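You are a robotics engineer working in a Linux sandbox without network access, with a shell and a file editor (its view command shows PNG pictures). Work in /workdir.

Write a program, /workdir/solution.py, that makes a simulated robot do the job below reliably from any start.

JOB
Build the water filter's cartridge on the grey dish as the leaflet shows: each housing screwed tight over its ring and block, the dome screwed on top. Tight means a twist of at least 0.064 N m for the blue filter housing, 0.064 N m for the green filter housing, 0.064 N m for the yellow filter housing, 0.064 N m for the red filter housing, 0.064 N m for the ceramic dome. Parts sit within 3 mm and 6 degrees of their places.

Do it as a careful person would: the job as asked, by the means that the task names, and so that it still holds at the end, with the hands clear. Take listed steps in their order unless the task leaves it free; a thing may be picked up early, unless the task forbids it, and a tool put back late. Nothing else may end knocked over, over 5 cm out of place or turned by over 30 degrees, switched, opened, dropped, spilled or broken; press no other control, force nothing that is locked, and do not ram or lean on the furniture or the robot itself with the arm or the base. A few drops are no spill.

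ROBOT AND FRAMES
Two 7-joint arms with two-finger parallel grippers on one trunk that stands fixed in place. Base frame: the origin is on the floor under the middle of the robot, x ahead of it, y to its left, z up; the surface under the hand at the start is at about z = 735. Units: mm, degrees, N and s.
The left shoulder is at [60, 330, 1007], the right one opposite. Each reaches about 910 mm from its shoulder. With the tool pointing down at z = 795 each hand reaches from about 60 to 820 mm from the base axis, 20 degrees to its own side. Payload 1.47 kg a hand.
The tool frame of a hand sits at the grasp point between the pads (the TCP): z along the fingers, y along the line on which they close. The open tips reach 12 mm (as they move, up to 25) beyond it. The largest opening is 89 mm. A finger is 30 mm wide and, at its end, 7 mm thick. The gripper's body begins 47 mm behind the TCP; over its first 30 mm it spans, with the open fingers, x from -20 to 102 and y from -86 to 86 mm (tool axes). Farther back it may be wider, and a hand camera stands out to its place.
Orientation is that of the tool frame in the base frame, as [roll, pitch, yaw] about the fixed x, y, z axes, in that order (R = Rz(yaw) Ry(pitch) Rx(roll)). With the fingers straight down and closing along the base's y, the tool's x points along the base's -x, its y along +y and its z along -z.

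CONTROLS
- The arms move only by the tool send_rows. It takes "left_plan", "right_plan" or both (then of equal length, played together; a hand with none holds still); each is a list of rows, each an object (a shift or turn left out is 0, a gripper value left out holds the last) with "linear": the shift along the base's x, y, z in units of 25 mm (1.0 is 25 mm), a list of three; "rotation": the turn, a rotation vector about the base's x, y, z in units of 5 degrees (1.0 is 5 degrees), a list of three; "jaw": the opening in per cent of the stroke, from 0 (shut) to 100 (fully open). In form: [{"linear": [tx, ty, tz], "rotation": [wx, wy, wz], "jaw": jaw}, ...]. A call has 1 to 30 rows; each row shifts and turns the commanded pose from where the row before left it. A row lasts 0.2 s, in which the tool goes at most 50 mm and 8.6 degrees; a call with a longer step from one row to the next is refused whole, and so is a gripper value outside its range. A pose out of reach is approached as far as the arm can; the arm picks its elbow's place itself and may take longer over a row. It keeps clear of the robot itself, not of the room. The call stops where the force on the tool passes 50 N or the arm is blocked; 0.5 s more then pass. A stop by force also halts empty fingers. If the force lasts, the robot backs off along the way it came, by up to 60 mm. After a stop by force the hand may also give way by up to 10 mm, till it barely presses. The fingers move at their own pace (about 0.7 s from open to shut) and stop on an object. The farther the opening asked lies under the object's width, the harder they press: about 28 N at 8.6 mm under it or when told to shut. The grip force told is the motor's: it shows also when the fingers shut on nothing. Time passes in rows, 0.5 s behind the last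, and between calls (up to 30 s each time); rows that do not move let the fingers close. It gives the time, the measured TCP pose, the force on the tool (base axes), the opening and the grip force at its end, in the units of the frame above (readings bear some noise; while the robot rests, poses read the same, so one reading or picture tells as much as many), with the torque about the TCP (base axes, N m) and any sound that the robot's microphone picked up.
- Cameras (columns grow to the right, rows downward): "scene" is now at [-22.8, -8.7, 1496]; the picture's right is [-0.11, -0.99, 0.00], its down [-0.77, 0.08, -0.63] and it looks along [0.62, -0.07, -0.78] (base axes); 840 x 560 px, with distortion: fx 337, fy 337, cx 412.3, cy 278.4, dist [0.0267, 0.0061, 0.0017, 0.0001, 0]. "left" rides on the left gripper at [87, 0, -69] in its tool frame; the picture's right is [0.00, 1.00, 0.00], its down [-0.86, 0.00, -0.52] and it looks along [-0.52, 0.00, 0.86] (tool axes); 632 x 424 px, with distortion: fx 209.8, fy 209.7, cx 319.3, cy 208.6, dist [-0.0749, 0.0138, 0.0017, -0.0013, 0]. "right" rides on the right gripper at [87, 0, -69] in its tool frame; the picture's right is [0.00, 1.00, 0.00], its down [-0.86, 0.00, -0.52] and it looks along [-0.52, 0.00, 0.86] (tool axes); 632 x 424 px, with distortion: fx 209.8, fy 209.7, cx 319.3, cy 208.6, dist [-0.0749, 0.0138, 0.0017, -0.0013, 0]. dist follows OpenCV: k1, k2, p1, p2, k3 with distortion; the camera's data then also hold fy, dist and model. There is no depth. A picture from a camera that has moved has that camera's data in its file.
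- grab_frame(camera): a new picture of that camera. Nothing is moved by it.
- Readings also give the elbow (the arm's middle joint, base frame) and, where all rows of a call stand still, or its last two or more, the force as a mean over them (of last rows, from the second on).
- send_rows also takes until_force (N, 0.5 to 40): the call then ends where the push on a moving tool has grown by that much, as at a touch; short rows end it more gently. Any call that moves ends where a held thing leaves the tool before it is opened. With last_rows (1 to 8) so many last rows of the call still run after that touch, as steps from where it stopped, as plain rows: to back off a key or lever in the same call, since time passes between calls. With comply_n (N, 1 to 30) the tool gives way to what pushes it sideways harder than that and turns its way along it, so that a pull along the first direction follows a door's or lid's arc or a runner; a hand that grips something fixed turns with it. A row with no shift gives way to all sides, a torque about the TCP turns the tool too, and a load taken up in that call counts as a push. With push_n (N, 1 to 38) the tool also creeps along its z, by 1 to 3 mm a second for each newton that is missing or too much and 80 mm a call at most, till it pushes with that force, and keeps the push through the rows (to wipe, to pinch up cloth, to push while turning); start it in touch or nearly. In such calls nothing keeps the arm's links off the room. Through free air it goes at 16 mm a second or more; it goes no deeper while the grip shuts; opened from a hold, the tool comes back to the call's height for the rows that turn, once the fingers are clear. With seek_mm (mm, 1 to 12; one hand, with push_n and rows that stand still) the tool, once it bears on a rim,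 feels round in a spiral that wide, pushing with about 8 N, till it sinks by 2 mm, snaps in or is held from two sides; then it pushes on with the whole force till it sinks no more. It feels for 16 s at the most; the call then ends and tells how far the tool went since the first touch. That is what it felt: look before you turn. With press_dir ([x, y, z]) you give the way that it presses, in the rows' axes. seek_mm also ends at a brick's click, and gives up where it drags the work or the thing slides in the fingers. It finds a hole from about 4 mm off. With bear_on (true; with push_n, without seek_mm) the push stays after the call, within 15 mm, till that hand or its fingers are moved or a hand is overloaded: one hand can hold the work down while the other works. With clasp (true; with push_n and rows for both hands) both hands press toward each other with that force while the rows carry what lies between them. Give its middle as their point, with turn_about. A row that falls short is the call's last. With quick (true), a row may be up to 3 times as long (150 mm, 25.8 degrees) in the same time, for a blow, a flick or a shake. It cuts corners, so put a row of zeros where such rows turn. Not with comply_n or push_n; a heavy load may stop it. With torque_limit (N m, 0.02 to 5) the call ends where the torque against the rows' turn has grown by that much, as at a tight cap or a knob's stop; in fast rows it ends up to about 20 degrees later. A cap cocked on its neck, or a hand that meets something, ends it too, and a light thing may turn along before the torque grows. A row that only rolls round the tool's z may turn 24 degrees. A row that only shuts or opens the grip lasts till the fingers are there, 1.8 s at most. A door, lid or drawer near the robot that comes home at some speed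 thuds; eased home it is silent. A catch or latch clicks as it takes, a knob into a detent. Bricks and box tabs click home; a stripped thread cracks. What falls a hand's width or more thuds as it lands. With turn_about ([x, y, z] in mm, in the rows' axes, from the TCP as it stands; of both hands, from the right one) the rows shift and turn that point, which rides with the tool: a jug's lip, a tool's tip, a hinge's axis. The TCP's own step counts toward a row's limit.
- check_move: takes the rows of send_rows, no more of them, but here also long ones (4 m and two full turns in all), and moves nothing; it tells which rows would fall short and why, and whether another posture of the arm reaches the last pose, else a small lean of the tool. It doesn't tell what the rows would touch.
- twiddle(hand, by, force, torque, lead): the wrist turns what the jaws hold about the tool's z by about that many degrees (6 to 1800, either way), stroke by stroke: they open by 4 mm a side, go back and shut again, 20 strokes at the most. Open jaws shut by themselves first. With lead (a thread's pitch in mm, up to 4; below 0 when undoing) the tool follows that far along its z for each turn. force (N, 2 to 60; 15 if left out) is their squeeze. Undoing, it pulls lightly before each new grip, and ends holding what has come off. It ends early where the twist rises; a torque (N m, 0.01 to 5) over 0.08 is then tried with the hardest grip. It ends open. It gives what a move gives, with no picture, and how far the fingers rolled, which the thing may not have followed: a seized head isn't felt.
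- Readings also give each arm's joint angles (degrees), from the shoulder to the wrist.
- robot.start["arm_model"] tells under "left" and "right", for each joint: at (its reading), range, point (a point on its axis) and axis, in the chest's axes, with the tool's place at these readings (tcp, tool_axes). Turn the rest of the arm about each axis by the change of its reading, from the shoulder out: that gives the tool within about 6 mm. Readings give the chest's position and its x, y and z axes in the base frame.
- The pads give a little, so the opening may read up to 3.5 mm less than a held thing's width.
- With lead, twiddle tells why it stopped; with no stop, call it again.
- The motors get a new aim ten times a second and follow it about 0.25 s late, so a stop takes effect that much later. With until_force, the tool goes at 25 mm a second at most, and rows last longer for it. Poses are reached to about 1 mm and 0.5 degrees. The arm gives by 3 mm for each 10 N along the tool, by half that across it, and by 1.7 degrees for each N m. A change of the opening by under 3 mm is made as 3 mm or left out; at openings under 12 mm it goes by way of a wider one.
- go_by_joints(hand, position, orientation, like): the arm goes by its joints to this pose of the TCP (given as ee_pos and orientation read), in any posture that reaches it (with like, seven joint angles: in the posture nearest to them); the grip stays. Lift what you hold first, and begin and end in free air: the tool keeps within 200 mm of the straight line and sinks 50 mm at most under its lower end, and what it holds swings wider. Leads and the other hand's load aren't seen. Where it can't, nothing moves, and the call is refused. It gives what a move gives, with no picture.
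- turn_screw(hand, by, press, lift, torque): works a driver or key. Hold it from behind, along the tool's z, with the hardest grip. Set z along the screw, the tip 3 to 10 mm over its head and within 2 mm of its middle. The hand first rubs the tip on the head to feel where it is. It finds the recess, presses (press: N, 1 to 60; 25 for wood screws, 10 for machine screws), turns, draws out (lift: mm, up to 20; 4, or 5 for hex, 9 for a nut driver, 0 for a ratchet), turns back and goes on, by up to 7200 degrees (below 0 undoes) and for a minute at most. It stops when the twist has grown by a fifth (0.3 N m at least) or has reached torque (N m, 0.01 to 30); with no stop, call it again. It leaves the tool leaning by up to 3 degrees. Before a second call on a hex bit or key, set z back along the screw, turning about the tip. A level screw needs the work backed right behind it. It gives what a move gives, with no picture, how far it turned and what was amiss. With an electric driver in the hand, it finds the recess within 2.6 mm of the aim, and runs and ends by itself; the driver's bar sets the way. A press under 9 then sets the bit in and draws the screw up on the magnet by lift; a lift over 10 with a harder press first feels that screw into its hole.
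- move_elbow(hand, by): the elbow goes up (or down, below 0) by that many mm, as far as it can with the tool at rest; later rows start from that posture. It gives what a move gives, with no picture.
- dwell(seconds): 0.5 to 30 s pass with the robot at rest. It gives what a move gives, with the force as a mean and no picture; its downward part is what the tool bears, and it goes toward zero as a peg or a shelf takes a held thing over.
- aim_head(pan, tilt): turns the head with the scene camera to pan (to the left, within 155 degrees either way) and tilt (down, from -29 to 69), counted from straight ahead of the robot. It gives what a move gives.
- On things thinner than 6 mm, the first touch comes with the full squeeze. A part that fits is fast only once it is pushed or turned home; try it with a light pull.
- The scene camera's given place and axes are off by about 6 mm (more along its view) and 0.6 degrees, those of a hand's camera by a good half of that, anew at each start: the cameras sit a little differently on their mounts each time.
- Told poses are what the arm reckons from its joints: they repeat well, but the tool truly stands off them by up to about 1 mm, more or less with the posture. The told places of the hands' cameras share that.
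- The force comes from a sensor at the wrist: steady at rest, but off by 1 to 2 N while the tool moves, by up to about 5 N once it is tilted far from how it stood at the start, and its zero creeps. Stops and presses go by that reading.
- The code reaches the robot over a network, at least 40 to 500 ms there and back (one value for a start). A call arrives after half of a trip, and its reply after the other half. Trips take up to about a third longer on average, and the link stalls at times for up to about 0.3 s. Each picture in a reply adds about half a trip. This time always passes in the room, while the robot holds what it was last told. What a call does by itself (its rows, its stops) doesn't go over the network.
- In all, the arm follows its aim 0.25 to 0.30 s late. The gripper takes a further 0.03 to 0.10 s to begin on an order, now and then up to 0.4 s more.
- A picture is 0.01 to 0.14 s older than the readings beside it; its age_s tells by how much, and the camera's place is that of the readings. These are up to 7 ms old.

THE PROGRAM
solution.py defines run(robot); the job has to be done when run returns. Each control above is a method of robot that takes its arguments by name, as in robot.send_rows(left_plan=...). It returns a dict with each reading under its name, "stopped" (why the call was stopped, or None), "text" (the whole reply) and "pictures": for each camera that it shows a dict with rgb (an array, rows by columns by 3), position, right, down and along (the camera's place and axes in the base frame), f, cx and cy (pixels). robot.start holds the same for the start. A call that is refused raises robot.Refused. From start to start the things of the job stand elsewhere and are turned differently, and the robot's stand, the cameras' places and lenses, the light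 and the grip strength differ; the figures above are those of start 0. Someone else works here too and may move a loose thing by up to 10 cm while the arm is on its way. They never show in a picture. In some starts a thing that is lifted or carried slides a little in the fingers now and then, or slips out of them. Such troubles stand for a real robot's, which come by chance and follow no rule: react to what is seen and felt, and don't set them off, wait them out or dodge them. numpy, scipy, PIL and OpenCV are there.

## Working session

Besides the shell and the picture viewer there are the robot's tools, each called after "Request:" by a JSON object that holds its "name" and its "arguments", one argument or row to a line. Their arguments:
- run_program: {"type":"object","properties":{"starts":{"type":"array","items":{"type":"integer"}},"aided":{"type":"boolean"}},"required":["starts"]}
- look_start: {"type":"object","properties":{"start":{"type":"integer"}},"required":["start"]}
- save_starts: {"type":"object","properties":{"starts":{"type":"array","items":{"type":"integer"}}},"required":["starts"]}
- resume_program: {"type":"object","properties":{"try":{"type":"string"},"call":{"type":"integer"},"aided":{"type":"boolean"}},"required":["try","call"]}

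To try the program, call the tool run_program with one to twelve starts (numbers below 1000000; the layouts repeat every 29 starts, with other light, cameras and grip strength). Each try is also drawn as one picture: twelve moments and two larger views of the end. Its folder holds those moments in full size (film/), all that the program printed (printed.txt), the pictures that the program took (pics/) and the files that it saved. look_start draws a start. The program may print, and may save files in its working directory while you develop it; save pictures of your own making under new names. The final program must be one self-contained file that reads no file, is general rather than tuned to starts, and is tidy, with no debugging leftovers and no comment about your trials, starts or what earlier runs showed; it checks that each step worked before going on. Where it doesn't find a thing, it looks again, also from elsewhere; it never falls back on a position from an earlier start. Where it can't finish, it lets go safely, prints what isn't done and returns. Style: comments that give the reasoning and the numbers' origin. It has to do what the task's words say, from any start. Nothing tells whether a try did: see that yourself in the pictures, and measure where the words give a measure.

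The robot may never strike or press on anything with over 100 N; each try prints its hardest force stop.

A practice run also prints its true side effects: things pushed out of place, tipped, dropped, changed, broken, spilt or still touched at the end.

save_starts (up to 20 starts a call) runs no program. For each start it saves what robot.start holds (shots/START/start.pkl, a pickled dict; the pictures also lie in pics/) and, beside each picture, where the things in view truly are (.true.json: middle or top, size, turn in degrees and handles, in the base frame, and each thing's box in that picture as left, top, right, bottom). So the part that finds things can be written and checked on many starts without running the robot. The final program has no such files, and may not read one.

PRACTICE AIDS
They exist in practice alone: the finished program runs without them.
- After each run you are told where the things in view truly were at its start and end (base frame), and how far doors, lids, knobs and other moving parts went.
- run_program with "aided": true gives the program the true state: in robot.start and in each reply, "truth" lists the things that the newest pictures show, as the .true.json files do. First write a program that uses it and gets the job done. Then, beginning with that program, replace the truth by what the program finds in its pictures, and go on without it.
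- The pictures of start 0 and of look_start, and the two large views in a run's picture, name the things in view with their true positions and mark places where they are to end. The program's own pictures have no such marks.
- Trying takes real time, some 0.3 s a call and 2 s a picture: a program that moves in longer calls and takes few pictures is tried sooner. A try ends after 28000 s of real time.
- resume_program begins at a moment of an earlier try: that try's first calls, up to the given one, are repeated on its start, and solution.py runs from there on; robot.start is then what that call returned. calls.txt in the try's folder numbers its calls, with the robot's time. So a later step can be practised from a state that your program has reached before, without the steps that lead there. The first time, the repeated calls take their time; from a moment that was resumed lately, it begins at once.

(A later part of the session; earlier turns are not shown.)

```bash
cd /workdir && cat src/c_fit.py src/d_arm.py
```

```text
# ------------------------------------------------------------------- measuring by a part's edges

def visible_edges(part, eye):
    """Points and tangents of the edges seen from eye, all in the part's own frame."""
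    points, tangents = [], []
    for r, z in part.circles:
        ways = around(72)
        points.append(r * ways + z * UP)
        tangents.append(np.cross(UP, ways))
    for wall in map(np.array, part.walls):
        run = np.r_[0, np.linalg.norm(np.diff(wall, axis=0), axis=1).cumsum()]
        r, z = (np.interp(np.arange(0, run[-1], 1.0), run, values) for values in wall.T)
        slope = np.gradient(r) / np.gradient(z)
        cosine = (r + slope * (eye[2] - z)) / (np.hypot(*eye[:2]) + 1e-6)   # the ray grazes the wall
        r, z, slope, cosine = (values[np.abs(cosine) < 1, None] for values in (r, z, slope, cosine))
        for side in (1, -1):
            ways = spokes(np.arctan2(eye[1], eye[0]) + side * np.arccos(cosine[:, 0]))
            points.append(r * ways + z * UP)
            tangents.append(unit(np.cross(ways - slope * UP, eye - points[-1])))
    points, tangents = np.vstack(points), np.vstack(tangents)
    # A ring is too plain to show its creases: only those with nothing of it behind them count.
    depths = np.arange(-5 if part.kind == 'ring' else 1, 90, 1.0)
    rays = points[:, None] + unit(eye - points)[:, None] * depths[:, None]
    r, z = np.hypot(rays[..., 0], rays[..., 1]), rays[..., 2]
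    shown = np.ones(len(points), bool)
    for inner, outer, bottom, top in part.tubes:
        shown &= ~((r > inner + .2) & (r < outer - .2) & (z > bottom) & (z < top - .2)).any(1)
    return points[shown], tangents[shown]


def best_overlay(view, overlays, normals, search):
    """Of these sets of pixels, each shifted by up to search px, the one that lies best on edges."""
    edges = edge_field(view.rgb, 3.0, 2.0)
    edges = (edges - .7 * cv2.GaussianBlur(edges, (0, 0), 2.5)) * view.free[..., None]   # not shading
    shifts = grid(np.array([[-search] * 2, [search + 1] * 2]), 1).reshape(-1, 1, 2)
    tried = []
    for pixels in overlays:
        moved = pixels.astype(np.float32) + shifts
        scores = sample(edges, moved).reshape(len(shifts), -1) @ doubled(normals).ravel()
        tried.append((scores.max(), moved[scores.argmax()].copy()))
    return max(tried, key=lambda entry: entry[0])[1]


class Fit:
    """A part's pose fitted to the edges in one or more views.

    The state is the foot's place, a turn about the part's own x and y, and the camera's mount.
    `leeway` gives the prior spread of each; a spread of zero keeps that value fixed."""

    def __init__(self, views, part, foot, leeway, axis=UP, search=6):
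        self.part, self.start_frame = part, tipping(UP, axis)
        self.state = prior = np.r_[foot, 0, 0, views[0].mount]
        leeway = np.r_[leeway, np.zeros(11 - len(leeway))]
        steps = np.diag(leeway)[leeway > 0]
        for stage, reach in enumerate((4, 3, 3, 2, 2, 2)):
            matches = [self.match(view, reach, 0 if stage else search) for view in views]
            strength = np.concatenate([match[-1] for match in matches])
            for again in range(3):
                errors = self.errors(matches, self.state)
                slopes = np.array([self.errors(matches, self.state + step / 100) - errors
                                   for step in steps]) * 100
                # Neighbouring points share their errors, so ten of them count as one of 0.5 px.
                weights = .4 * strength / (1 + (errors / (reach / 4 if stage or again else 30)) ** 2)
                drift = (self.state - prior)[leeway > 0] / leeway[leeway > 0]
                self.state = self.state - np.linalg.solve(
                    slopes * weights @ slopes.T + np.eye(len(steps)),
                    slopes * weights @ errors + drift) @ steps
        self.foot, self.mount = self.state[:3], self.state[5:]
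        self.axis = self.frame(self.state)[:, 2]
        self.support = (strength * np.exp(-errors ** 2)).sum() / ((strength > 0).sum() + 20)

    def frame(self, state):
        return self.start_frame @ turn([*state[3:5], 0])

    def pixels(self, view, points, state):
        return view.project(state[:3] + points @ self.frame(state).T, state[5:])

    def errors(self, matches, state):
        return np.concatenate([((self.pixels(view, points, state) - edges) * normals).sum(1)
                               for view, points, edges, normals, _ in matches])

    def match(self, view, reach, search):
        """For each model point, the best edge within reach (px) along its normal."""
        eye = (view.frame(self.state[5:])[1] - self.state[:3]) @ self.frame(self.state)
        points, tangents = visible_edges(self.part, eye)
        pixels = self.pixels(view, points, self.state)
        along = unit(self.pixels(view, points + .1 * tangents, self.state) - pixels)
        normals = along[:, ::-1] * [1, -1]
        if search:       # first move the whole model, so that no point takes its neighbour's edge
            nearer = np.arange(-int(.7 * search), int(.7 * search) + 1) / 100
            overlays = [self.pixels(view, points + share * (eye - points.mean(0)), self.state)
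                        for share in nearer]
            pixels = best_overlay(view, overlays, normals, search)
        offsets = np.arange(-reach - .75, reach + .76, .25)
        lines = pixels[:, None] + normals[:, None] * offsets[:, None]
        profile = np.mean([sample(view.rgb, lines + k * along[:, None]) for k in range(-2, 3)], 0)
        slope, offsets = np.linalg.norm(profile[:, 4:] - profile[:, :-4], axis=2), offsets[3:-3]
        before, here, after = slope[:, :-2], slope[:, 1:-1], slope[:, 2:]
        merit = ((here >= before) & (here > after)) * here * np.exp(-(offsets / reach) ** 2)
        best = np.arange(len(points)), merit.argmax(1)
        bend = np.minimum(before[best] - 2 * here[best] + after[best], -1e-6)
        offset = offsets[best[1]] + np.clip((before[best] - after[best]) / bend, -1, 1) / 8
        strength = (merit[best] ** 2 + .01) / (merit[best] ** 2 + 4)     # 2 grey levels are grain
        strength *= sample(view.free, pixels[None])[0] > .99
        return view, points, pixels + normals * offset[:, None], normals, strength


def near(place, reach):
    """The square of the table within reach of a place."""
    return place[:2] + np.array([[-reach], [reach]], float)


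def colour_cloud(maps, part, area, level):
    """Places for the part's middle (with their height over the table) when it rests on the level
    or up to 32 mm higher, and how much of its colour shows there."""
    places, heights = grid(area, 4), level - TABLE + part.height / 2 + np.arange(0, 33, 8)
    blobs = [cv2.GaussianBlur(table.likeness(part), (0, 0), part.radius / table.STEP / 2) for table in maps]
    shown = [sum(sample(blob, table.cells(places, z)) for table, blob in zip(maps, blobs))
             / (sum(sample(table.free, table.cells(places, z)) for table in maps) + .5) for z in heights]
    points = [np.dstack([places, np.full(places.shape[:2], z)]) for z in heights]
    return np.reshape(points, (-1, 3)), np.ravel(shown).astype(float)


def find_fallen(views, part, place):
    """Score and fit of the part however it lies. For each way of lying, poses are drawn where its
    colour shows and the best are varied less and less; the fit to its edges then decides."""
    area = near(place, 130)
    maps = [TableMap(view, area) for view in views]
    likes = [table.likeness(part) for table in maps]
    points, shown = colour_cloud(maps, part, area, place[2])
    odds = shown ** 3 + 1e-12
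    hull = np.array(part.hull) - (0, part.height / 2)
    chance = np.random.default_rng(0)
    tilts = [17, 40, 90] + [120, 155] * part.threaded
    seeds = [UP] + [turn(tilt * way) @ UP for tilt in tilts for way in around(7)] + [-UP] * part.threaded
    results = []
    for seed in seeds:
        tipped = abs(seed[2]) < 1
        middles, axes = points[chance.choice(len(points), 1500, p=odds / odds.sum())], np.tile(seed, (1500, 1))
        for keep, spread in ((80, 3), (50, 2), (30, 1.3), (20, .7), (1, 0)):
            depths = np.c_[np.hypot(axes[:, 0], axes[:, 1]), -axes[:, 2]] @ hull.T
            middles[:, 2] = np.maximum(middles[:, 2], depths.max(1))      # nothing is under the table
            scores, weights = np.stack([table.evidence_tipped(part, like, middles[:, None], axes[:, None])
                                        for table, like in zip(maps, likes)], 1)
            scores = (scores * weights).sum(0) / (weights.sum(0) + .3)
            best = np.argsort(-scores)[:keep].repeat(10)
            noise = spread * chance.normal(size=(2, len(best), 3))
            noise[:, ::10] = 0
            middles, axes = middles[best] + noise[0], unit(axes[best] + tipped * noise[1] / 30)
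        foot, axis = middles[0] + TABLE * UP - axes[0] * part.height / 2, axes[0]
        for _ in range(2):
            fit = Fit(views, part, foot, [2, 2, 2] + [6, 6] * int(tipped), axis, search=0)
            foot, axis = fit.foot, fit.axis
        results.append((scores.max() ** .5 * fit.support, fit))
    return max(results, key=lambda result: result[0])


# ------------------------------------------------------------------------------------- the arms

def wrapped(angle):
    return (angle + 180) % 360 - 180


def rotation_vector(matrix):
    return Rotation.from_matrix(matrix).as_rotvec(degrees=True)


def tool_axes(heading, lean):
    """Fingers down with the camera standing out towards heading; lean points them that way too."""
    way, lean = spokes(np.radians(heading)), np.radians(lean)
    x, z = way * np.cos(lean) + UP * np.sin(lean), way * np.sin(lean) - UP * np.cos(lean)
    return np.column_stack([x, np.cross(z, x), z])


def heading_of(tool):
    return np.degrees(np.arctan2(tool[0, 1], -tool[1, 1]))


class Arm:
    """One arm with its camera. Rows are relative, so it keeps track of the pose that was asked."""
    # Link lengths read from the arm model; the wrist joint lies behind the TCP and off its axis.
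    UPPER_ARM, FOREARM, WRIST_BEHIND, WRIST_ASIDE = 298.0, 351.0, 247.0, 76.0
    TWIST_LIMIT = 150.0       # the last joint ends at 175 degrees

    def __init__(self, robot, side):
        self.robot, self.side = robot, side
        self.sign = 1 if side == 'left' else -1
        self.shoulder = np.add(robot.start['arm_model'][side]['point'][0], robot.start['chest position'])
        self.mount = np.zeros(6)
        self.read(robot.start)
        self.aim, self.aim_tool = self.tcp, self.tool

    def read(self, reply):
        self.tcp = np.array(reply[f'{self.side}_ee_pos'], float)
        self.tool = Rotation.from_euler('xyz', reply[f'{self.side}_orientation'], degrees=True).as_matrix()
        self.width = reply[f'{self.side}_gripper_width']
        self.gripping = reply[f'{self.side}_grip_force'] > 5
        self.force = np.array(reply[f'{self.side}_ft_force'], float)
        self.torque = np.array(reply[f'{self.side}_torque'], float)
        self.elbow = np.array(reply[f'{self.side}_elbow'], float)

    def bearing(self, place):
        return np.degrees(np.arctan2(*(place - self.shoulder)[1::-1]))

    def twist(self, tcp, tool):
        """About the angle of the last joint, which is zero with the camera away from the shoulder."""
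        return wrapped(heading_of(tool) - self.bearing(tcp))

    def wrist(self, tcp, tool):
        flange = tcp - self.WRIST_BEHIND * tool[:, 2]
        outward = (tcp - self.shoulder) * [1, 1, 0]
        return flange - self.WRIST_ASIDE * unit(outward - (outward @ tool[:, 2]) * tool[:, 2])

    def raised_elbow(self, tcp, tool):
        wrist = self.wrist(tcp, tool)
        inward, span = unit(self.shoulder - wrist), np.linalg.norm(self.shoulder - wrist)
        along = min((span ** 2 + self.FOREARM ** 2 - self.UPPER_ARM ** 2) / (2 * span), self.FOREARM)
        return (wrist + along * inward
                + np.sqrt(self.FOREARM ** 2 - along ** 2) * unit(UP - inward[2] * inward))

    def bend(self, tcp, tool):
        """Degrees from the posture with upright upper arm and straight wrist, in which the arm
        cannot keep to a line. The joints' axes stand 10 and 12.7 degrees off the links' lines."""
        wrist, elbow = self.wrist(tcp, tool), self.raised_elbow(tcp, tool)
        hinge = unit(np.cross(UP, wrist - self.shoulder))
        return np.hypot(angle_between(turn(-10 * hinge) @ unit(elbow - self.shoulder), UP),
                        angle_between(turn(12.7 * hinge) @ unit(wrist - elbow), tool[:, 2]))

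    def spare_reach(self, tcp, tool):
        """How far the pose is from a stretched or a folded arm; below zero it is out of reach."""
        span = np.linalg.norm(self.wrist(tcp, tool) - self.shoulder)
        return min(self.UPPER_ARM + self.FOREARM - 8 - span, span - 170)

    def within_reach(self, tcp, tool):
        """The place, drawn towards the shoulder as far as is needed to reach it."""
        while self.spare_reach(tcp, tool) < 0 and np.linalg.norm((tcp - self.shoulder)[:2]) > 450:
            tcp = tcp + 3 * unit((self.shoulder - tcp) * [1, 1, 0])
        return tcp

    def body(self, tcp, tool, width):
        """Hand and forearm as balls: their middles and radii."""
        gap, tip = width / 2, finger_tip(width)
        skin = np.vstack([corners((-15, 0, 15), (-gap - 7, -gap, gap, gap + 7), (tip,)),
                          corners((-15, 0, 15), (-gap - 13, gap + 13), (tip - 8, tip - 24)),
                          corners((-18, 18), (-gap - 24, gap + 24), (tip - 42,)),
                          corners((-20, 20), (-86, -43, 0, 43, 86), (-47, -77)),
                          corners((60, 102), (-45, 0, 45), (-47, -77, -110))])
        links = np.vstack([tcp - np.outer((130, 170, 210, 250), tool[:, 2]),
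                           np.linspace(self.wrist(tcp, tool), self.raised_elbow(tcp, tool), 9)])
        return (np.vstack([tcp + skin @ tool.T, links]),
                np.r_[np.zeros(len(skin)), np.full(len(links), 62.0)])

    def path(self, start, goal, step=40.0):
        """Poses on the straight way, turning the way round that the last joint allows."""
        (first, first_tool), (last, last_tool) = start, goal
        swing = (self.twist(*goal) - self.twist(*start) + self.bearing(last) - self.bearing(first)) * UP
        tilt = rotation_vector(turn(-swing) @ last_tool @ first_tool.T)
        count = int(np.ceil(max(np.linalg.norm(last - first) / step,
                                np.linalg.norm(swing + tilt) / 8, 1e-6)))     # a row turns 8.6 at most
        return [(first + (last - first) * share, turn(swing * share) @ turn(tilt * share) @ first_tool)
                for share in np.arange(1, count + 1) / count]

    def send(self, rows, **options):
        reply = self.robot.send_rows(**{f'{self.side}_plan': rows}, **options)
        self.read(reply)
        return reply['stopped'] and reply['stopped'].split(': ', 1)[-1].split(';')[0]

    def follow(self, poses, **options):
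        """Go through the poses. Returns why the arm stopped on the way, or None."""
        for begin in range(0, len(poses), 30):
            rows = []
            for tcp, tool in poses[begin:begin + 30]:
                rows.append({'linear': ((tcp - self.aim) / 25).tolist(),
                             'rotation': (rotation_vector(tool @ self.aim_tool.T) / 5).tolist()})
                self.aim, self.aim_tool = tcp, tool
            stopped = self.send(rows, **options)
            if stopped:
                self.aim, self.aim_tool = self.tcp, self.tool
                return stopped
        return None

    def go(self, *goals):
        """Go through free air by way of these poses; gently with a load, lest it be flung far."""
        step = 25 if self.gripping else 40
        for _ in range(3):
            starts = ((self.aim, self.aim_tool),) + goals
            stopped = self.follow([pose for leg in zip(starts, goals) for pose in self.path(*leg, step)])
            if stopped:
                raise Trouble(f'the {self.side} arm was stopped: {stopped}')
            if (np.linalg.norm(self.tcp - self.aim) < 2.5
                    and np.linalg.norm(rotation_vector(self.tool @ self.aim_tool.T)) < 1):
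                return
            self.aim, self.aim_tool, goals = self.tcp, self.tool, goals[-1:]
        raise Trouble(f'the {self.side} arm did not reach its pose')

    def trim(self, tcp):
        """Take out the mm or so by which the arm misses sideways; returns the offset that it needs."""
        for _ in range(3):
            miss = (tcp - self.tcp) * [1, 1, 0]
            if np.linalg.norm(miss) < .35:
                break
            self.go((self.aim + miss, self.aim_tool))
        return (self.aim - tcp) * [1, 1, 0]

    def rise(self, height):
        self.go((self.within_reach(self.aim + height * UP, self.aim_tool), self.aim_tool))

    def feel(self, tcp, force, step):
        """Go slowly towards tcp; true if the hand met something on the way."""
        start, tool = self.aim, self.aim_tool
        stopped = self.follow(self.path((start, tool), (tcp, tool), step), until_force=force)
        if stopped:       # after a touch the asked pose stays on the line
            way = unit(tcp - start)
            self.aim, self.aim_tool = start + way * (way @ (self.tcp - start)), tool
        return bool(stopped)

    def seek(self):
        """Feel round for the bore, so lightly that the dish is hardly dragged along."""
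        self.send([{}] * 3, push_n=6, seek_mm=4, press_dir=[0, 0, -1])
        self.aim, self.aim_tool = self.tcp, self.tool

    def swing(self, centre, angle):
        """Turn the empty hand clockwise about an upright axis."""
        stopped = self.follow([(centre + turn(-done * UP) @ (self.aim - centre), turn(-done * UP) @ self.aim_tool)
                               for done in np.linspace(0, angle, int(abs(angle) / 8) + 2)[1:]])
        if stopped:
            raise Trouble(f'the {self.side} arm was stopped: {stopped}')

    def wind(self, centre, angle, **options):
        """Turn what is gripped clockwise about an upright axis; returns how far. The hand presses
        down lightly to follow the thread, and gives way sideways so as not to drag the stack."""
        count, before = int(np.ceil(angle / 4)), self.twist(self.tcp, self.tool)
        self.send([{'rotation': [0, 0, -angle / count / 5]}] * count, comply_n=1, push_n=4,
                  press_dir=[0, 0, -1], turn_about=((centre - self.tcp) * [1, 1, 0]).tolist(), **options)
        self.aim, self.aim_tool = self.tcp, self.tool
        return before - self.twist(self.tcp, self.tool)

    def set_posture(self, tcp, tool):
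        """Go by the joints to this pose with the elbow up, which rows do not keep."""
        like = [-self.sign * self.bearing(tcp), 25, 0, 95, 0, 60, self.sign * self.twist(tcp, tool)]
        self.read(self.robot.go_by_joints(
            hand=self.side, position=tcp.tolist(), like=[float(angle) for angle in like],
            orientation=Rotation.from_matrix(tool).as_euler('xyz', degrees=True).tolist()))
        self.aim, self.aim_tool = tcp, tool

    def rest_pose(self):
        """Beside the work, out of the other arm's way."""
        return np.array([330., 520. * self.sign, 1000.]), tool_axes(35 * self.sign, 0)

    def jaw(self, width):
        self.send([{'jaw': float(np.clip(width / .89, 0, 100))}])

    def look(self):
        self.send([{}])      # a picture is older than its readings, so come fully to rest first
        shot = self.robot.grab_frame(camera=self.side)['pictures'][self.side]
        return View(shot, self.mount, self.tcp, self.tool, self.width)
```

```bash
cd /workdir && cat src/e_grip.py src/f_bench.py
```

```text
# ---------------------------------------------------------------------------------------- grips

LEANS = (0, 12, 24, 35, 45)      # a leaning hand reaches farther
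RING_LEAN = 33
# Leans, counted from its own axis, at which a part is taken that lies on its side or on its head.
RIGHTING_LEANS = (68, -42, 158, -132)
LEAN_RANGE = (-25, 50)           # beyond these the camera or the wrist meets the table
HOVER = 55.0                     # over a grip: the tips clear the tallest part, and the view is close
SQUEEZE = 7.0                    # asking this much under a thing's width presses with about 20 N


def grip_width(part):
    return RING_WALL if part.kind == 'ring' else 2 * part.radius


def open_width(part):
    return grip_width(part) + 12.5


def tip_pose(place, width, heading, lean, aside=0.0):
    """The tool's pose that has the tips on either side of a place, their lowest corners level with it."""
    across = -13 * np.clip(lean / RING_LEAN, -1, 1)      # where the place crosses the tips' 30 mm edge
    tool = tool_axes(heading, lean)
    edge = place + (15 - abs(across)) * np.sin(np.radians(abs(lean))) * UP
    return edge - tool @ [across, aside, finger_tip(width)], tool


def grip_pose(part, foot, heading, lean, side=0, axis=UP):
    """The tool's pose for gripping a part; heading and lean are counted in the part's own frame.

    A ring squashed across creeps out, so its wall is pinched (on the given side) with the lowest
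    corners of leaning fingers. A block is held so high that the tips stay over the neck."""
    width = grip_width(part)
    if lean in RIGHTING_LEANS:       # the tips go 4 mm beyond the middle of its widest stretch
        tool = tool_axes(heading, lean)
        tcp = 12.5 * UP - (finger_tip(width) - 4) * tool[:, 2]
    else:
        lowest = {'ring': -0.5, 'block': NECK_HEIGHT + 2, 'housing': 4.0, 'dome': 3.0}[part.kind]
        tcp, tool = tip_pose(lowest * UP, width, heading, lean, side * (part.radius - RING_WALL / 2))
    frame = tipping(UP, axis)
    return foot + frame @ tcp, frame @ tool


@dataclass
class Hold:
    """A part in the fingers: its foot and axis in the tool's frame, and the opening it keeps."""
    part: Part
    foot: np.ndarray
    axis: np.ndarray
    width: float

    @property
    def lean(self):
        """The hand's lean at which the part is upright."""
        return np.degrees(np.arctan2(self.axis[0], -self.axis[2]))

    def pose_for(self, foot, heading):
        """The tool's pose that has the part at foot, as upright as the hand can lean."""
        roll = -np.degrees(np.arcsin(self.axis[1])) * spokes(np.radians(heading))
        tool = turn(roll) @ tool_axes(heading, np.clip(self.lean, *LEAN_RANGE))
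        return foot - tool @ self.foot, tool

    def place(self, tcp, tool):
        """The part's foot and axis in the room."""
        return tcp + tool @ self.foot, tool @ self.axis

    def skin(self, tcp, tool):
        return self.part.skin(*self.place(tcp, tool))


# ------------------------------------------------------------- moving and looking over the table

VIEWPOINTS = ((0, 0, 130), (-70, 0, 70), (40, 30, 85), (70, 0, 70))      # twist, lean, height


class Bench:
    """What is known of the table, and the moves and looks that rest on it."""

    def __init__(self, robot):
        self.robot = robot
        self.arms = [Arm(robot, side) for side in ('left', 'right')]
        self.arm = None              # the one at work; the other rests
        self.hold = None
        self.dish, self.loose = make_dish(), leaflet_steps()
        self.built = [self.dish]
        self.leaflet = None
        self.drainer = []

    def gaps(self, points, skip=(), stack_doubt=0.0):
        """From each point (rows) to each obstacle (columns)."""
        tubes = []
        for part in self.loose + self.built:
            if part.foot is not None and part not in skip:
                doubt = stack_doubt * (part in self.built)
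                tubes += [(*part.foot[:2], inner - doubt if inner else -np.inf, outer + doubt,
                           part.foot[2] + top) for inner, outer, _, top in part.tubes]
        if not any(part.kind == 'ring' for part in skip):
            tubes += [(*place, -np.inf, 50, TABLE + RAIL_HEIGHT) for place in self.drainer]
        x, y, inner, outer, top = np.reshape(tubes, (-1, 5)).T
        radial = np.hypot(points[:, :1] - x, points[:, 1:2] - y)
        gaps = np.max([radial - outer, inner - radial, points[:, 2:] - top], 0)
        return np.column_stack([gaps, self.leaflet_gaps(points)])

    def leaflet_gaps(self, points):
        if self.leaflet is None:
            return np.full(len(points), 500.0)
        x, y, z = (points - self.leaflet).T
        return np.max([.89 * (z * LEAFLET_SLOPE - x), np.abs(y) - LEAFLET_HALF,
                       z - LEAFLET_HEIGHT, x - LEAFLET_DEPTH], 0) - 10       # it may stand askew

    def room(self, arm, pose, width, skip=(), stack_doubt=0.0):
        """From the arm, with what it holds, to each obstacle."""
        points, radii = arm.body(*pose, width)
        if self.hold:
            skin = self.hold.skin(*pose)
            points, radii = np.vstack([points, skin]), np.r_[radii, np.zeros(len(skin))]
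        return (self.gaps(points, skip, stack_doubt) - radii[:, None]).min(0)

    def awkwardness(self, arm, pose, width, skip):
        """Zero for a pose with room all round and well within reach, above 100 for a doubtful one."""
        tcp, tool = pose
        spare = min(arm.spare_reach(tcp, tool), arm.spare_reach(tcp + HOVER * UP, tool))
        lean = angle_between(tool[:, 2], -UP)
        if spare < 0 or abs(arm.twist(*pose)) > arm.TWIST_LIMIT - lean + 1:
            return np.inf
        room = self.room(arm, pose, width, skip)
        return (2 * max(20 - spare, 0) + 2 * max(35 - arm.bend(*pose), 0)
                + (2 * np.maximum(15 - room, 0) + 30 * np.maximum(4 - room, 0)).sum())

    def use(self, arm):
        if self.arm is not None and self.arm is not arm:
            self.travel(*self.arm.rest_pose())
        self.arm = arm

    def travel(self, tcp, tool):
        """Go up, across and down, so high that even a stack moved by 100 mm meanwhile is cleared."""
        arm = self.arm
        for level in np.arange(min(arm.aim[2], tcp[2]), 1150, 15):
            ends = [(arm.within_reach(np.r_[place[:2], max(place[2], level)], axes), axes)
                    for place, axes in ((arm.aim, arm.aim_tool), (tcp, tool))]
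            if all(self.room(arm, pose, arm.width, stack_doubt=100).min() > 15
                   for pose in arm.path(*ends, 15)):
                break
        arm.go(*ends)
        if not self.hold and np.linalg.norm(arm.elbow - arm.raised_elbow(*ends[1])) > 70:
            arm.rise(50)         # a move by the joints may sink that far
            arm.set_posture(arm.aim, tool)
            dev('elbow', None, None, arm.elbow - arm.raised_elbow(arm.aim, tool))  #DEV
        if np.linalg.norm(arm.aim - tcp) > .1:
            arm.go((tcp, tool))

    def look_from(self, tcp, tool):
        """A view from this pose, or from as near to it as reach and room allow."""
        tcp = self.arm.within_reach(tcp, tool)
        while self.room(self.arm, (tcp, tool), self.arm.width).min() < 20:
            tcp = self.arm.within_reach(tcp + 10 * UP, tool)
        self.travel(tcp, tool)
        return self.arm.look()

    def look_at(self, place, twist, lean, height):
        arm = self.arm
        tcp, heading = place + height * UP, arm.bearing(place)
        tool = tool_axes(heading + twist, lean)
        if np.linalg.norm((tcp - arm.shoulder)[:2]) > 690:     # too far for upright fingers
            tcp, tool = tcp + 15 * UP, tool_axes(heading + .6 * twist, 30)
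        elif arm.spare_reach(tcp, tool) < 0:
            tool = tool_axes(heading + twist, 0)
        return self.look_from(tcp, tool)

    def survey_views(self, ahead):
        """Four pictures across the table from 350 mm up, with the cameras looking straight down."""
        views = []
        for arm in sorted(self.arms, key=lambda arm: arm is not self.arm):
            self.use(arm)
            arm.jaw(0)
            views += [self.look_from(np.array([ahead, arm.sign * y, 985.]), tool_axes(0, 28))
                      for y in (350, 90)]
        return views

    def move_stack(self, foot):
        for part in self.built:
            part.foot = np.r_[foot[:2], TABLE if part is self.dish else part.foot[2]]

    def note_places(self, views):
        """Update where the dish and the loose parts stand."""
        found = find_parts(views, [self.dish] + self.loose, WORK_AREA, 3)
        for part, (score, foot) in found.items():
            dev('seen', part, foot, score)  #DEV
            if part is not self.dish:
                part.foot, part.axis = foot, UP
        return found

    def calibrate(self, arm):
        """Find how the camera truly sits on the hand, from four different views of the dish."""
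        self.use(arm)
        arm.jaw(89)
        views = []
        for _ in range(16):
            view = self.look_at(self.dish.foot, *VIEWPOINTS[len(views)])
            found = find_parts([view], [self.dish], near(self.dish.foot, 130), 3)
            if not found:
                raise Trouble('the dish is not where it was seen')
            moved = np.linalg.norm(found[self.dish][1] - self.dish.foot) > 25
            self.dish.foot = found[self.dish][1]
            views = [] if moved else views + [view]
            if len(views) == 4:
                # The spreads are the brief's for a hand camera, more along its view.
                fit = Fit(views, self.dish, self.dish.foot, [20, 20, 0, 0, 0, 4, 4, 8, .3, .3, .3],
                          search=25)
                dev('cal', self.dish, fit.foot, fit.support, fit.mount)  #DEV
                if fit.support > .62:      # a true fit has 0.7 or more, a false one about 0.45
                    arm.mount[:], self.dish.foot = fit.mount, fit.foot
                    return
                views = []
        raise Trouble(f'the views of the {arm.side} camera do not agree')

    def prepare(self):
        for arm in self.arms:
            arm.set_posture(*arm.rest_pose())
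        views = self.survey_views(590)
        self.leaflet = find_leaflet(views)
        found = find_parts(views, [self.dish], WORK_AREA, 4)
        if not found:
            raise Trouble('no dish in sight')
        self.dish.foot = found[self.dish][1]
        for arm in reversed(self.arms):
            self.calibrate(arm)
        self.leaflet = find_leaflet(views)       # the views share the mounts, now set right
        dev('leaflet', None, self.leaflet)  #DEV
        self.note_places(views)
        self.drainer = [part.foot[:2] + (0, shift) for part in self.loose for shift in (-22, 22)
                        if part.kind == 'ring' and part.foot is not None]

    def measure_stack(self, view):
        """Update the stack's place from the dish, whose circles are the largest and plainest.
        Returns whether it still stands where it stood."""
        model = replace(self.dish, tubes=[
            (inner, outer, part.foot[2] - TABLE + bottom, part.foot[2] - TABLE + top)
            for part in self.built for inner, outer, bottom, top in part.tubes])
        before = self.dish.foot
        guesses = [before] + [foot for _, foot in find_parts([view], [self.dish], near(before, 130), 3).values()]
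        fit = max((Fit([view], model, guess, [5, 5], search=8) for guess in guesses),
                  key=lambda fit: fit.support)
        dev('stack', self.dish, fit.foot, fit.support, fit=fit)  #DEV
        if fit.support < .45:        # a true fit has 0.6 or more
            raise Trouble('the dish is not where it was seen')
        self.move_stack(fit.foot)
        return np.linalg.norm(fit.foot - before) < 10

    def likely_places(self, part, last_place, others):
        """Where to look for a lost part: where it was last, where the table shows it upright,
        and then wherever its colour shows."""
        if last_place is not None:
            yield last_place
        views = self.survey_views(590) + self.survey_views(400)
        found = find_parts(views, [self.dish] + self.loose, WORK_AREA, 3)
        if part in found:
            yield np.r_[found[part][1][:2], TABLE]
        area = WORK_AREA + [[-40, -100], [40, 100]]
        stack = [other.skin(other.foot, UP) for other in self.built[1:]]
        points, shown = colour_cloud([TableMap(view.without(*others, *stack), area) for view in views],
                                     part, area, TABLE)
        shown[self.leaflet_gaps(points + TABLE * UP) < -30] = 0       # it pictures all the parts
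        for _ in range(3):
            peak = points[shown.argmax()]
            yield np.r_[peak[:2], TABLE]
            shown[np.linalg.norm(points - peak, axis=1) < 100] = 0

    def search(self, part, last_place):
        """Find a lost part, and measure from four sides how it lies."""
        others = [other.skin(other.foot, other.axis) for other in self.loose
                  if other.foot is not None and other.kind != 'ring']
        for place in self.likely_places(part, last_place, others):
            self.use(min(self.arms, key=lambda arm: np.linalg.norm(place - arm.shoulder)))
            self.arm.jaw(89)
            views = [self.look_at(place + 35 * UP, *viewpoint).without(*others) for viewpoint in VIEWPOINTS]
            score, fit = find_fallen(views, part, place)
            dev('fallen', part, None, score, place, fit.foot + fit.axis * part.height / 2 - SPY[0].T.get(part.name, {'centre': 0})['centre'], angle_between(fit.axis, UP), fit=fit)  #DEV
            if score > .33:      # a part that is there has 0.37 or more
                part.foot, part.axis = fit.foot, fit.axis
                return
        raise Trouble('it is not in sight')
```

```bash
cd /workdir && cat src/g_job.py src/z_dev.py; cat dev/build.py dev/mkexp.py dev/x5.py dev/rec.sh
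```

```text
# -------------------------------------------------------------------------------------- the job

ATTEMPTS = 10
TIGHT = 0.16       # two and a half times the twist asked, half of that at which the dish slips


class Job(Bench):
    def __init__(self, robot):
        super().__init__(robot)
        self.floor = TABLE + DISH_FLOOR      # height of the uppermost floor
        # Of the part in work:
        self.on_stack, self.last_place, self.failed_grips = False, None, []

    def seat(self, part):
        """Where the part's foot belongs."""
        return np.r_[self.dish.foot[:2], self.floor + RING_SEAT * (part.kind == 'housing')]

    # ---- taking a part and putting it down

    def choose_grip(self, part):
        """The arm, heading, lean and side that suit best, both here and over the stack."""
        ring, seat, width = part.kind == 'ring', self.seat(part), open_width(part)
        leans = (RING_LEAN,) if ring else LEANS + (-20,) + RIGHTING_LEANS * int(part.axis[2] < .9)
        ground = part.skin(part.foot, part.axis)[:, 2].min()
        options = []
        for arm, lean in itertools.product(self.arms, leans):
            onward = min(self.awkwardness(arm, grip_pose(part, seat, arm.bearing(seat) + twist, lean),
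                                          width, self.built + [part]) for twist in range(-90, 91, 30))
            for heading, side in itertools.product(range(-180, 180, 10), (1, -1) if ring else (0,)):
                tcp, tool = pose = grip_pose(part, part.foot, heading, lean, side, part.axis)
                points, radii = arm.body(*pose, width)
                if (points[:, 2] - radii).min() < ground - 2:
                    continue
                cost = (self.awkwardness(arm, pose, width, [part]) + min(onward, 100)
                        + angle_between(tool[:, 2], -UP) + abs(arm.twist(*pose)) / 15
                        + np.linalg.norm(tcp - arm.shoulder) / 50)
                cost += 60 * sum(np.linalg.norm(tcp - place) < 15 and abs(tool[:, 1] @ axes[:, 1]) > .9
                                 for place, axes in self.failed_grips)
                if ring and abs(ground - TABLE - RAIL_HEIGHT) < 2:      # close between the rails
                    cost += min(abs(heading), 30)
                options.append((cost, arm, heading, lean, side))
        cost, *grip = min(options, key=lambda option: option[0], default=[np.inf])
        if cost == np.inf:
            raise Trouble('it is out of reach')
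        dev('grip', part, None, cost, grip[0].side, grip[1:])  #DEV
        return grip

    def look_closely(self, part):
        """Measure an upright part under the hand; true if it still stands where it stood."""
        view, before = self.arm.look(), part.foot
        rivals = [other for other in self.loose + [self.dish]
                  if other.foot is not None and np.linalg.norm(other.foot - before) < 200]
        score, foot = find_parts([view], rivals, near(before, 120), 2).get(part, (0, before))
        fit = Fit([view], part, foot, [3, 3], search=3)
        dev('close', part, fit.foot, score, fit.support, fit=fit)  #DEV
        if score < .25 or fit.support < .4:       # a part that stands there has 0.35 and 0.5 or more
            part.foot = None
            raise Trouble('it is not where it was seen')
        part.foot = fit.foot
        return np.linalg.norm(part.foot - before) < 10

    def take(self, part):
        lost = part.foot is None
        if lost:
            self.search(part, self.last_place)
        for _ in range(4):
            self.last_place = np.r_[part.foot[:2], max(TABLE, part.foot[2] - 30)]
            arm, *grip = self.choose_grip(part)
            self.use(arm)
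            arm.jaw(open_width(part))
            tcp, tool = grip_pose(part, part.foot, *grip, part.axis)
            away = unit(UP - tool[2, 1] * tool[:, 1])                # upward between the pads
            self.travel(tcp + HOVER * away, tool)
            if lost or self.look_closely(part):
                break
        else:
            raise Trouble('it does not stay in one place')
        tcp, tool = grip_pose(part, part.foot, *grip, part.axis)
        foot, part.foot = part.foot, None
        self.failed_grips.append((tcp, tool))
        arm.feel(tcp, 4, 5)
        if arm.tcp[2] - tcp[2] > 3:
            raise Trouble('the fingers met something on the way down')
        arm.jaw(max(grip_width(part) - SQUEEZE, 0))
        if not (1.2 < arm.width < 7 if part.kind == 'ring' else -4 < arm.width - grip_width(part) < 2):
            raise Trouble(f'the fingers shut to {arm.width:.1f} mm')
        self.failed_grips.pop()
        self.hold = Hold(part, (foot - arm.tcp) @ arm.tool, part.axis @ arm.tool, arm.width)
        if part.kind != 'ring':
            self.hold.foot[1] = 0      # the fingers centre it
        arm.rise(HOVER)
        self.check_hold()

    def check_hold(self):
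        if abs(self.arm.width - self.hold.width) > 2:
            raise Trouble('it slipped in the fingers')

    def release(self):
        self.hold = None
        self.arm.jaw(self.arm.width + 12.5)
        self.arm.rise(HOVER)

    def put_down(self):
        """Stand the held part on a free spot near the dish, to take it anew from there."""
        arm, hold, part = self.arm, self.hold, self.hold.part
        spots = grid(np.array([[380., -360.], [700., 360.]]), 20).reshape(-1, 2)
        spots = np.column_stack([spots, np.full(len(spots), TABLE)])
        costs = (np.linalg.norm(spots - self.dish.foot, axis=1) / 10
                 + np.maximum(85 - self.gaps(spots - 200 * UP).min(1), 0))     # room for the fingers
        options = []
        for index, twist in itertools.product(np.argsort(costs)[:400], range(-90, 91, 45)):
            tcp, tool = hold.pose_for(spots[index], arm.bearing(spots[index]) + twist)
            tcp = tcp + (TABLE - hold.skin(tcp, tool)[:, 2].min()) * UP
            options.append((costs[index] + self.awkwardness(arm, (tcp, tool), open_width(part), ()), tcp, tool))
        _, tcp, tool = min(options, key=lambda option: option[0])
        self.travel(tcp + HOVER * UP, tool)
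        arm.feel(tcp - 5 * UP, 3, 3)
        foot, axis = hold.place(arm.tcp, arm.tool)
        self.last_place = np.r_[foot[:2], TABLE]
        if axis[2] > .85:        # from up to 30 degrees it rocks back onto its foot
            part.foot, part.axis = self.last_place, UP
        self.release()
        dev('put', part, foot, axis)  #DEV

    def let_go(self):
        """After any trouble: free the hand without dropping what it still holds."""
        arm, hold = self.arm, self.hold
        arm.send([{}] * 3)       # time for the fingers to shut, if they are empty
        arm.aim, arm.aim_tool = arm.tcp, arm.tool
        if hold and arm.width > max(grip_width(hold.part) - SQUEEZE, 0) + 1.2:
            self.put_down()
            return
        if hold:
            self.last_place = np.r_[hold.place(arm.tcp, arm.tool)[0][:2], TABLE]
            self.on_stack = np.linalg.norm((self.last_place - self.dish.foot)[:2]) < 25
        self.release()

    # ---- setting it on the stack

    def heading_over_stack(self):
        """The heading at which the held part is best set on, or None if this grip cannot do it."""
        arm, hold = self.arm, self.hold
        seat = self.seat(hold.part)
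        now = arm.twist(arm.tcp, arm.tool)
        cost, twist = min((abs(twist - now) / 15 + self.awkwardness(
            arm, hold.pose_for(seat, arm.bearing(seat) + twist), open_width(hold.part), self.built), twist)
            for twist in range(-120, 121, 10))
        return arm.bearing(seat) + twist if cost < 100 and LEAN_RANGE[0] < hold.lean < LEAN_RANGE[1] else None

    def measure_hold(self, view):
        """A ring turns and tips in the pinch; the other parts can only be off sideways."""
        arm, hold = self.arm, self.hold
        foot, axis = hold.place(arm.tcp, arm.tool)
        view, leeway = (view, [3, 3, 1, 6, 6]) if hold.part.kind == 'ring' else (view.unmasked(), [3, 3])
        fit = Fit([view], hold.part, foot, leeway, axis)
        dev('expect', hold.part, foot)  #DEV
        dev('held', hold.part, fit.foot, fit.support, fit.state[3:5], fit=fit)  #DEV
        if fit.support > .33:        # a true fit has 0.4 or more; else the grip's own reckoning stands
            hold.foot, hold.axis = (fit.foot - arm.tcp) @ arm.tool, fit.axis @ arm.tool

    def set_on(self, part):
        arm, hold = self.arm, self.hold
        top = max(other.foot[2] + other.height for other in self.built)
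        for _ in range(4):
            heading = self.heading_over_stack()
            if heading is None:
                self.put_down()
                return
            # The neck is seen through a ring, but only beside a solid part.
            back = 0 if part.kind == 'ring' else 40 * spokes(np.radians(heading))
            self.travel(*hold.pose_for(np.r_[self.dish.foot[:2], top + 25] - back, heading))
            view = arm.look()
            self.check_hold()
            if self.measure_stack(view if part.kind == 'ring' else view.without(hold.skin(arm.tcp, arm.tool))):
                break
        else:
            raise Trouble('the dish does not stay in one place')
        self.measure_hold(view)
        seat = self.seat(part)
        arm.go(*(hold.pose_for(np.r_[seat[:2], top + height], heading) for height in (20, 6)))
        offset = arm.trim(arm.aim)
        dev('over', part, arm.tcp + arm.tool @ hold.foot, offset)  #DEV
        tcp, _ = hold.pose_for(seat, heading)
        # A ring falls the last 12 mm: the finger inside it cannot pass the neck.
        arm.feel(tcp + offset - 3 * UP, 2 if part.kind == 'ring' else 6, 1.5)
        self.check_hold()
        dev('touch', part, arm.tcp + arm.tool @ hold.foot, arm.tcp - tcp)  #DEV
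        if part.kind != 'ring' and arm.tcp[2] - tcp[2] > 5:      # it stands on the neck's rim
            arm.seek()
            dev('seek', part, arm.tcp + arm.tool @ hold.foot, arm.tcp - tcp, arm.force)  #DEV
        self.on_stack, self.last_place = True, self.dish.foot
        self.release()

    # ---- seating and tightening

    def reach_round(self, arm, part):
        """The least lean at which the hand can swing round the part, and its first and last heading."""
        seat = self.seat(part)
        headings = arm.bearing(seat) + np.arange(110, -111, -10)
        for lean in LEANS:
            runs = itertools.groupby(headings, lambda heading: 45 > self.awkwardness(
                arm, tip_pose(seat, 2 * part.radius, heading, lean), 89, self.built + [part]))
            run = max((list(run) for free, run in runs if free), key=len, default=[])
            if len(run) > 6:
                return lean, run[0], run[-1]
        return np.inf, None, None

    def come_over_stack(self, part):
        """Look at the stack with the arm that reaches it best; returns how that swings round it."""
        for _ in range(4):
            arm = min(self.arms, key=lambda arm: (self.reach_round(arm, part)[0], arm is not self.arm))
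            lean, first, last = self.reach_round(arm, part)
            if first is None:
                raise Trouble('the stack is out of reach')
            self.use(arm)
            arm.jaw(89)
            self.travel(*tip_pose(self.seat(part) + (part.height + 45) * UP, 89, (first + last) / 2, lean))
            if self.measure_stack(arm.look().without(part.skin(self.seat(part), UP) if part.kind != 'ring' else None)):
                return lean, first, last
        raise Trouble('the dish does not stay in one place')

    def feel_top(self, part, heading, lean):
        """How far the top stands over where it belongs. For a ring that is the top of the neck."""
        arm = self.arm
        top = self.seat(part) + max(part.height, NECK_HEIGHT) * UP
        width = 0 if part.kind == 'dome' else 2 * part.radius - 20       # the tips over its rim
        tcp, tool = tip_pose(top, width, heading, lean)
        arm.go((np.r_[arm.aim[:2], max(arm.aim[2], tcp[2] + 35)], arm.aim_tool), (tcp + 35 * UP, tool))
        arm.jaw(width)
        arm.feel(tcp - 7 * UP, 2, 2)
        high = arm.tcp[2] - tcp[2]
        arm.rise(20)
        dev('top', part, None, high)  #DEV
        return high

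    def clasp(self, part, high, heading, lean, squeeze):
        """Shut the fingers across the part on the stack, which centres it along their line."""
        arm = self.arm
        lowest = {'ring': 1.5, 'block': NECK_HEIGHT + 2}.get(part.kind, 3.5 + high)
        tcp, tool = tip_pose(self.seat(part) + lowest * UP, 2 * part.radius, heading, lean)
        arm.swing(self.dish.foot, arm.twist(arm.aim, arm.aim_tool) - arm.twist(tcp, tool))
        arm.go((np.r_[tcp[:2], max(arm.aim[2], tcp[2])], tool))
        if arm.aim[2] > tcp[2] + 1 and arm.feel(tcp, 3, 5) and arm.tcp[2] - tcp[2] > 2:
            raise Trouble('the fingers met something beside the stack')
        arm.trim(tcp)
        arm.jaw(2 * part.radius - squeeze)
        dev('clasp', part, None, arm.width - 2 * part.radius, arm.force)  #DEV
        if arm.width < 2 * part.radius - squeeze + 1.2:
            self.on_stack = False
            raise Trouble('it is not on the stack')

    def settle(self, part, lean, first, last):
        """Feel whether the part has sunk onto its seat or thread, and centre it till it does."""
        arm, middle = self.arm, (first + last) / 2
        for shifts in ((45, -45), (90, 0), (-70, 20), ()):
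            high = self.feel_top(part, middle, lean)
            if high < -4:
                self.on_stack = False
                raise Trouble('it is not on the stack')
            # What hangs on a neck stands 3.6 mm or more too high; the arm's reckoning errs by 1 mm.
            down = high < THREAD_PITCH * part.threaded + 2.3
            if not down or part.kind == 'ring':      # a seated ring is felt only by its width
                for heading in np.clip(middle + np.array(shifts), last, first):
                    arm.jaw(2 * part.radius + 12.5 if down else 89)
                    self.clasp(part, high, heading, lean, 4)
                self.release()
            if down:
                return
        self.on_stack, self.last_place = False, self.seat(part)
        raise Trouble(f'it stays {high:.0f} mm too high')

    def stroke(self, angle, idle):
        """Turn the gripped part by up to this angle, or till it is tight; returns how far."""
        arm, done, small_steps = self.arm, 0.0, 0
        while done < angle - 3 and arm.torque[2] - idle < TIGHT:
            if small_steps:          # the twist rises steeply at the end, and a stop comes late
                done += max(arm.wind(self.dish.foot, 1.5), 1)
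                small_steps = 3 if arm.torque[2] - idle > .035 else small_steps - 1
            else:
                asked = min(angle - done, 110)
                turned = arm.wind(self.dish.foot, asked, torque_limit=.06)
                done += turned
                small_steps = 3 if turned < asked - 1 or abs(arm.torque[2] - idle) > .035 else 0
        return done

    def screw(self, part, lean, first, last):
        """Turn the part clockwise, stroke by stroke, till the twist is there and it is right down."""
        arm, turned = self.arm, 0.0
        arm.jaw(open_width(part))
        while turned < 800:          # one turn takes it home
            idle = arm.torque[2]     # the sensor's zero creeps
            self.clasp(part, THREAD_PITCH * max(1 - turned / 360, 0), first, lean, SQUEEZE)
            turned += self.stroke(first - last, idle)
            twist = arm.torque[2] - idle
            dev('stroke', part, None, turned, twist, arm.force, SPY[0].T.get('filter dish', {}).get('yaw'))  #DEV
            arm.jaw(open_width(part))
            if twist >= TIGHT:
                if self.feel_top(part, heading_of(arm.aim_tool), lean) > 2.3:
                    raise Trouble('it jams on the thread')
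                return
        raise Trouble('it does not come tight')

    # ---- the whole

    def install(self, part):
        self.on_stack, self.last_place, self.failed_grips = False, part.foot, []
        troubled = False
        for _ in range(ATTEMPTS):
            try:
                if troubled:
                    self.let_go()
                    troubled = False
                if not self.on_stack:
                    self.take(part)
                    self.set_on(part)
                if self.on_stack:
                    swing = self.come_over_stack(part)
                    self.settle(part, *swing)
                    if part.threaded:
                        self.screw(part, *swing)
                    return
            except (Trouble, self.robot.Refused) as trouble:
                print(f'{part.name}: {trouble}')
                dev('TROUBLE', part, None, trouble)  #DEV
                troubled = True
        raise Trouble(f'the {part.name} could not be fitted in {ATTEMPTS} attempts')

    def build(self):
        self.prepare()
        while self.loose:
            part = self.loose[0]
            self.install(part)
            part.foot, part.axis = self.seat(part), UP
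            self.built.append(self.loose.pop(0))
            if part.kind == 'housing':
                self.floor = part.foot[2] + HOUSING_FLOOR
        self.use(None)


def run(robot):
    Job(robot).build()


import pickle, time
np.set_printoptions(precision=1, suppress=True, floatmode='fixed', linewidth=200)
SPY = []; JOB = []; DROPPED = set(); RNG = np.random.default_rng(); DROP = 0
_init = Job.__init__
def _init2(self, robot): _init(self, robot); JOB.append(self)
Job.__init__ = _init2
_print = print
def print(*a, **k):
    if 'file' in k or not DROP or 'EXC' in a: _print(*a, **k)
def fmt(v):
    return f'{v:.2f}' if isinstance(v, (float, np.floating)) else '[' + ' '.join(f'{x:.{1 if np.abs(v).max() > .6 else 2}f}' for x in v) + ']' if isinstance(v, np.ndarray) else str(v)
class Spy:
    def __init__(s, robot):
        s.r = robot; s.start = robot.start; s.Refused = robot.Refused; s.T = {}; s.last = robot.start; s.n = 0; s.h = 'left'; s.pic = 0
        s.log = open('log.txt', 'w', buffering=1); s.trace = open('trace.txt', 'w', buffering=1); SPY.append(s); s.t0 = time.time()
    def __getattr__(s, name):
        def call(**kw):
            key = 'left_plan' if 'left_plan' in kw else 'right_plan'; hold = JOB[0].hold if JOB else None
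            if name == 'send_rows' and hold and len(kw) == 1 and 'linear' in kw[key][0] and len(kw[key]) > 1 and hold.part.name not in DROPPED:
                for k in range(len(kw[key])):
                    if RNG.random() < DROP:
                        DROPPED.add(hold.part.name); rows = [dict(r) for r in kw[key][:k + 2]]; rows[k]['jaw'] = (hold.width + 10) / .89
                        call(**{key: rows}); rep = dict(call(**{key: [{'jaw': max(hold.width - 7, 0) / .89}]})); rep['stopped'] = 'DROP'; return rep
            try: rep = getattr(s.r, name)(**kw)
            except s.Refused as e:
                print(s.n, name, 'REFUSED', e, file=s.log); raise
            s.n += 1
            s.h = 'left' if 'left_plan' in kw else 'right' if 'right_plan' in kw else kw.get('hand', s.h)
            tr = rep.get('truth') or []
            moved = []
            for t in (tr['things'] if isinstance(tr, dict) else tr):
                o = s.T.get(t['name']); s.T[t['name']] = t
                if o and (np.abs(np.subtract(o['centre'], t['centre'])).max() > 1.5 or abs(o['tilt'] - t['tilt']) > 1.5): moved.append(t)
            if 'left_ee_pos' in rep: s.last = rep
            l = s.last; h = s.h; R = Rotation.from_euler('xyz', l[h + '_orientation'], degrees=True).as_matrix()
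            print(s.n, name[:4], len(kw.get(h + '_plan', [])), h[0], l['time_s'], l[h + '_ee_pos'], l[h + '_orientation'], 'F', l[h + '_ft_force'], 'T', l[h + '_torque'][2], 'w', l[h + '_gripper_width'], l[h + '_grip_force'], 'j3', l[h + '_joint angles'][2],
                  (rep.get('stopped') or '')[:150], *[f"| {t['name'][:14]} {t['centre']} tilt {t['tilt']} inhand {fmt((np.array(t['centre']) - l[h + '_ee_pos']) @ R)}" for t in moved], file=s.trace)
            if 'seek_mm' in kw: print('   ', rep['text'][:400].replace('\n', ' '), {k: v for k, v in rep.items() if k not in s.start and k != 'truth'}, file=s.trace)
            if name == 'grab_frame':
                s.pic = s.n
                pickle.dump((rep['pictures'][kw['camera']], dict(s.T), {k: v for k, v in l.items() if k not in ('pictures', 'truth')}), open(f'p{s.n:04d}.pkl', 'wb'))
            return rep
        return call
def dev(tag, part, foot, *more, fit=None):
    if not SPY: return
    s = SPY[0]; l = s.last; text = ''
    t = s.T.get(part.name if part else tag)
    if t:
        true = np.array([*t['centre'][:2], t['foot_top_z'][0]], float)
        y = Rotation.from_euler('xyz', l[s.h + '_orientation'], degrees=True).as_matrix()[:, 1]; x = np.cross(UP, y)
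        text = f"true {true.astype(int).tolist()} tilt {t['tilt']:.0f}" + ('' if foot is None else f' err {fmt(np.array([x, y, UP]) @ (foot - true))}')
    elif foot is not None: text = fmt(foot)
    print(s.n, f"{l['time_s']:.0f}s", tag, (part.name.split()[0] + ' ' + part.kind) if part else '', text, *map(fmt, more), file=s.log)
    if fit is not None:
        with open('fits.pkl', 'ab') as f: pickle.dump((s.pic, tag, dict(fit.part.__dict__), fit.state, fit.start_frame, fit.support), f)
_run = run
def run(robot):
    robot = Spy(robot)
    try: _run(robot)
    except Exception:
        import traceback; traceback.print_exc(file=robot.log); print('EXC')
import glob,sys
final=len(sys.argv)>1
s=''.join(open(f).read() for f in sorted(glob.glob('/workdir/src/[a-y]_*.py' if final else '/workdir/src/[a-z]_*.py')))
if final: s=''.join(l for l in s.splitlines(True) if '#DEV' not in l)
compile(s,'solution.py','exec'); open('/workdir/solution.py','w').write(s); print(len(s.splitlines()),'lines')
import glob,sys
s=''.join(open(f).read() for f in sorted(glob.glob('/workdir/src/[a-z]_*.py')))+open(sys.argv[1]).read()
compile(s,'solution.py','exec'); open('/workdir/solution.py','w').write(s)
DROP = .12
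#!/bin/bash
for r in /workdir/runs/$1*; do echo == $(basename $r); grep -E "TROUBLE|fallen| put |REFUSED|^[A-Z]" $r/log.txt | grep -v DROP | sed -E 's/true \[([0-9]+), (-?[0-9]+), ([0-9]+)\]/@\1,\2,\3/; s/ [0-9]+s//; s/ tilt / t/; s/\[[-0-9. ]+\] \[/[/; s/TROUBLE/!!/; s/fallen //' | cut -c1-140; done
```

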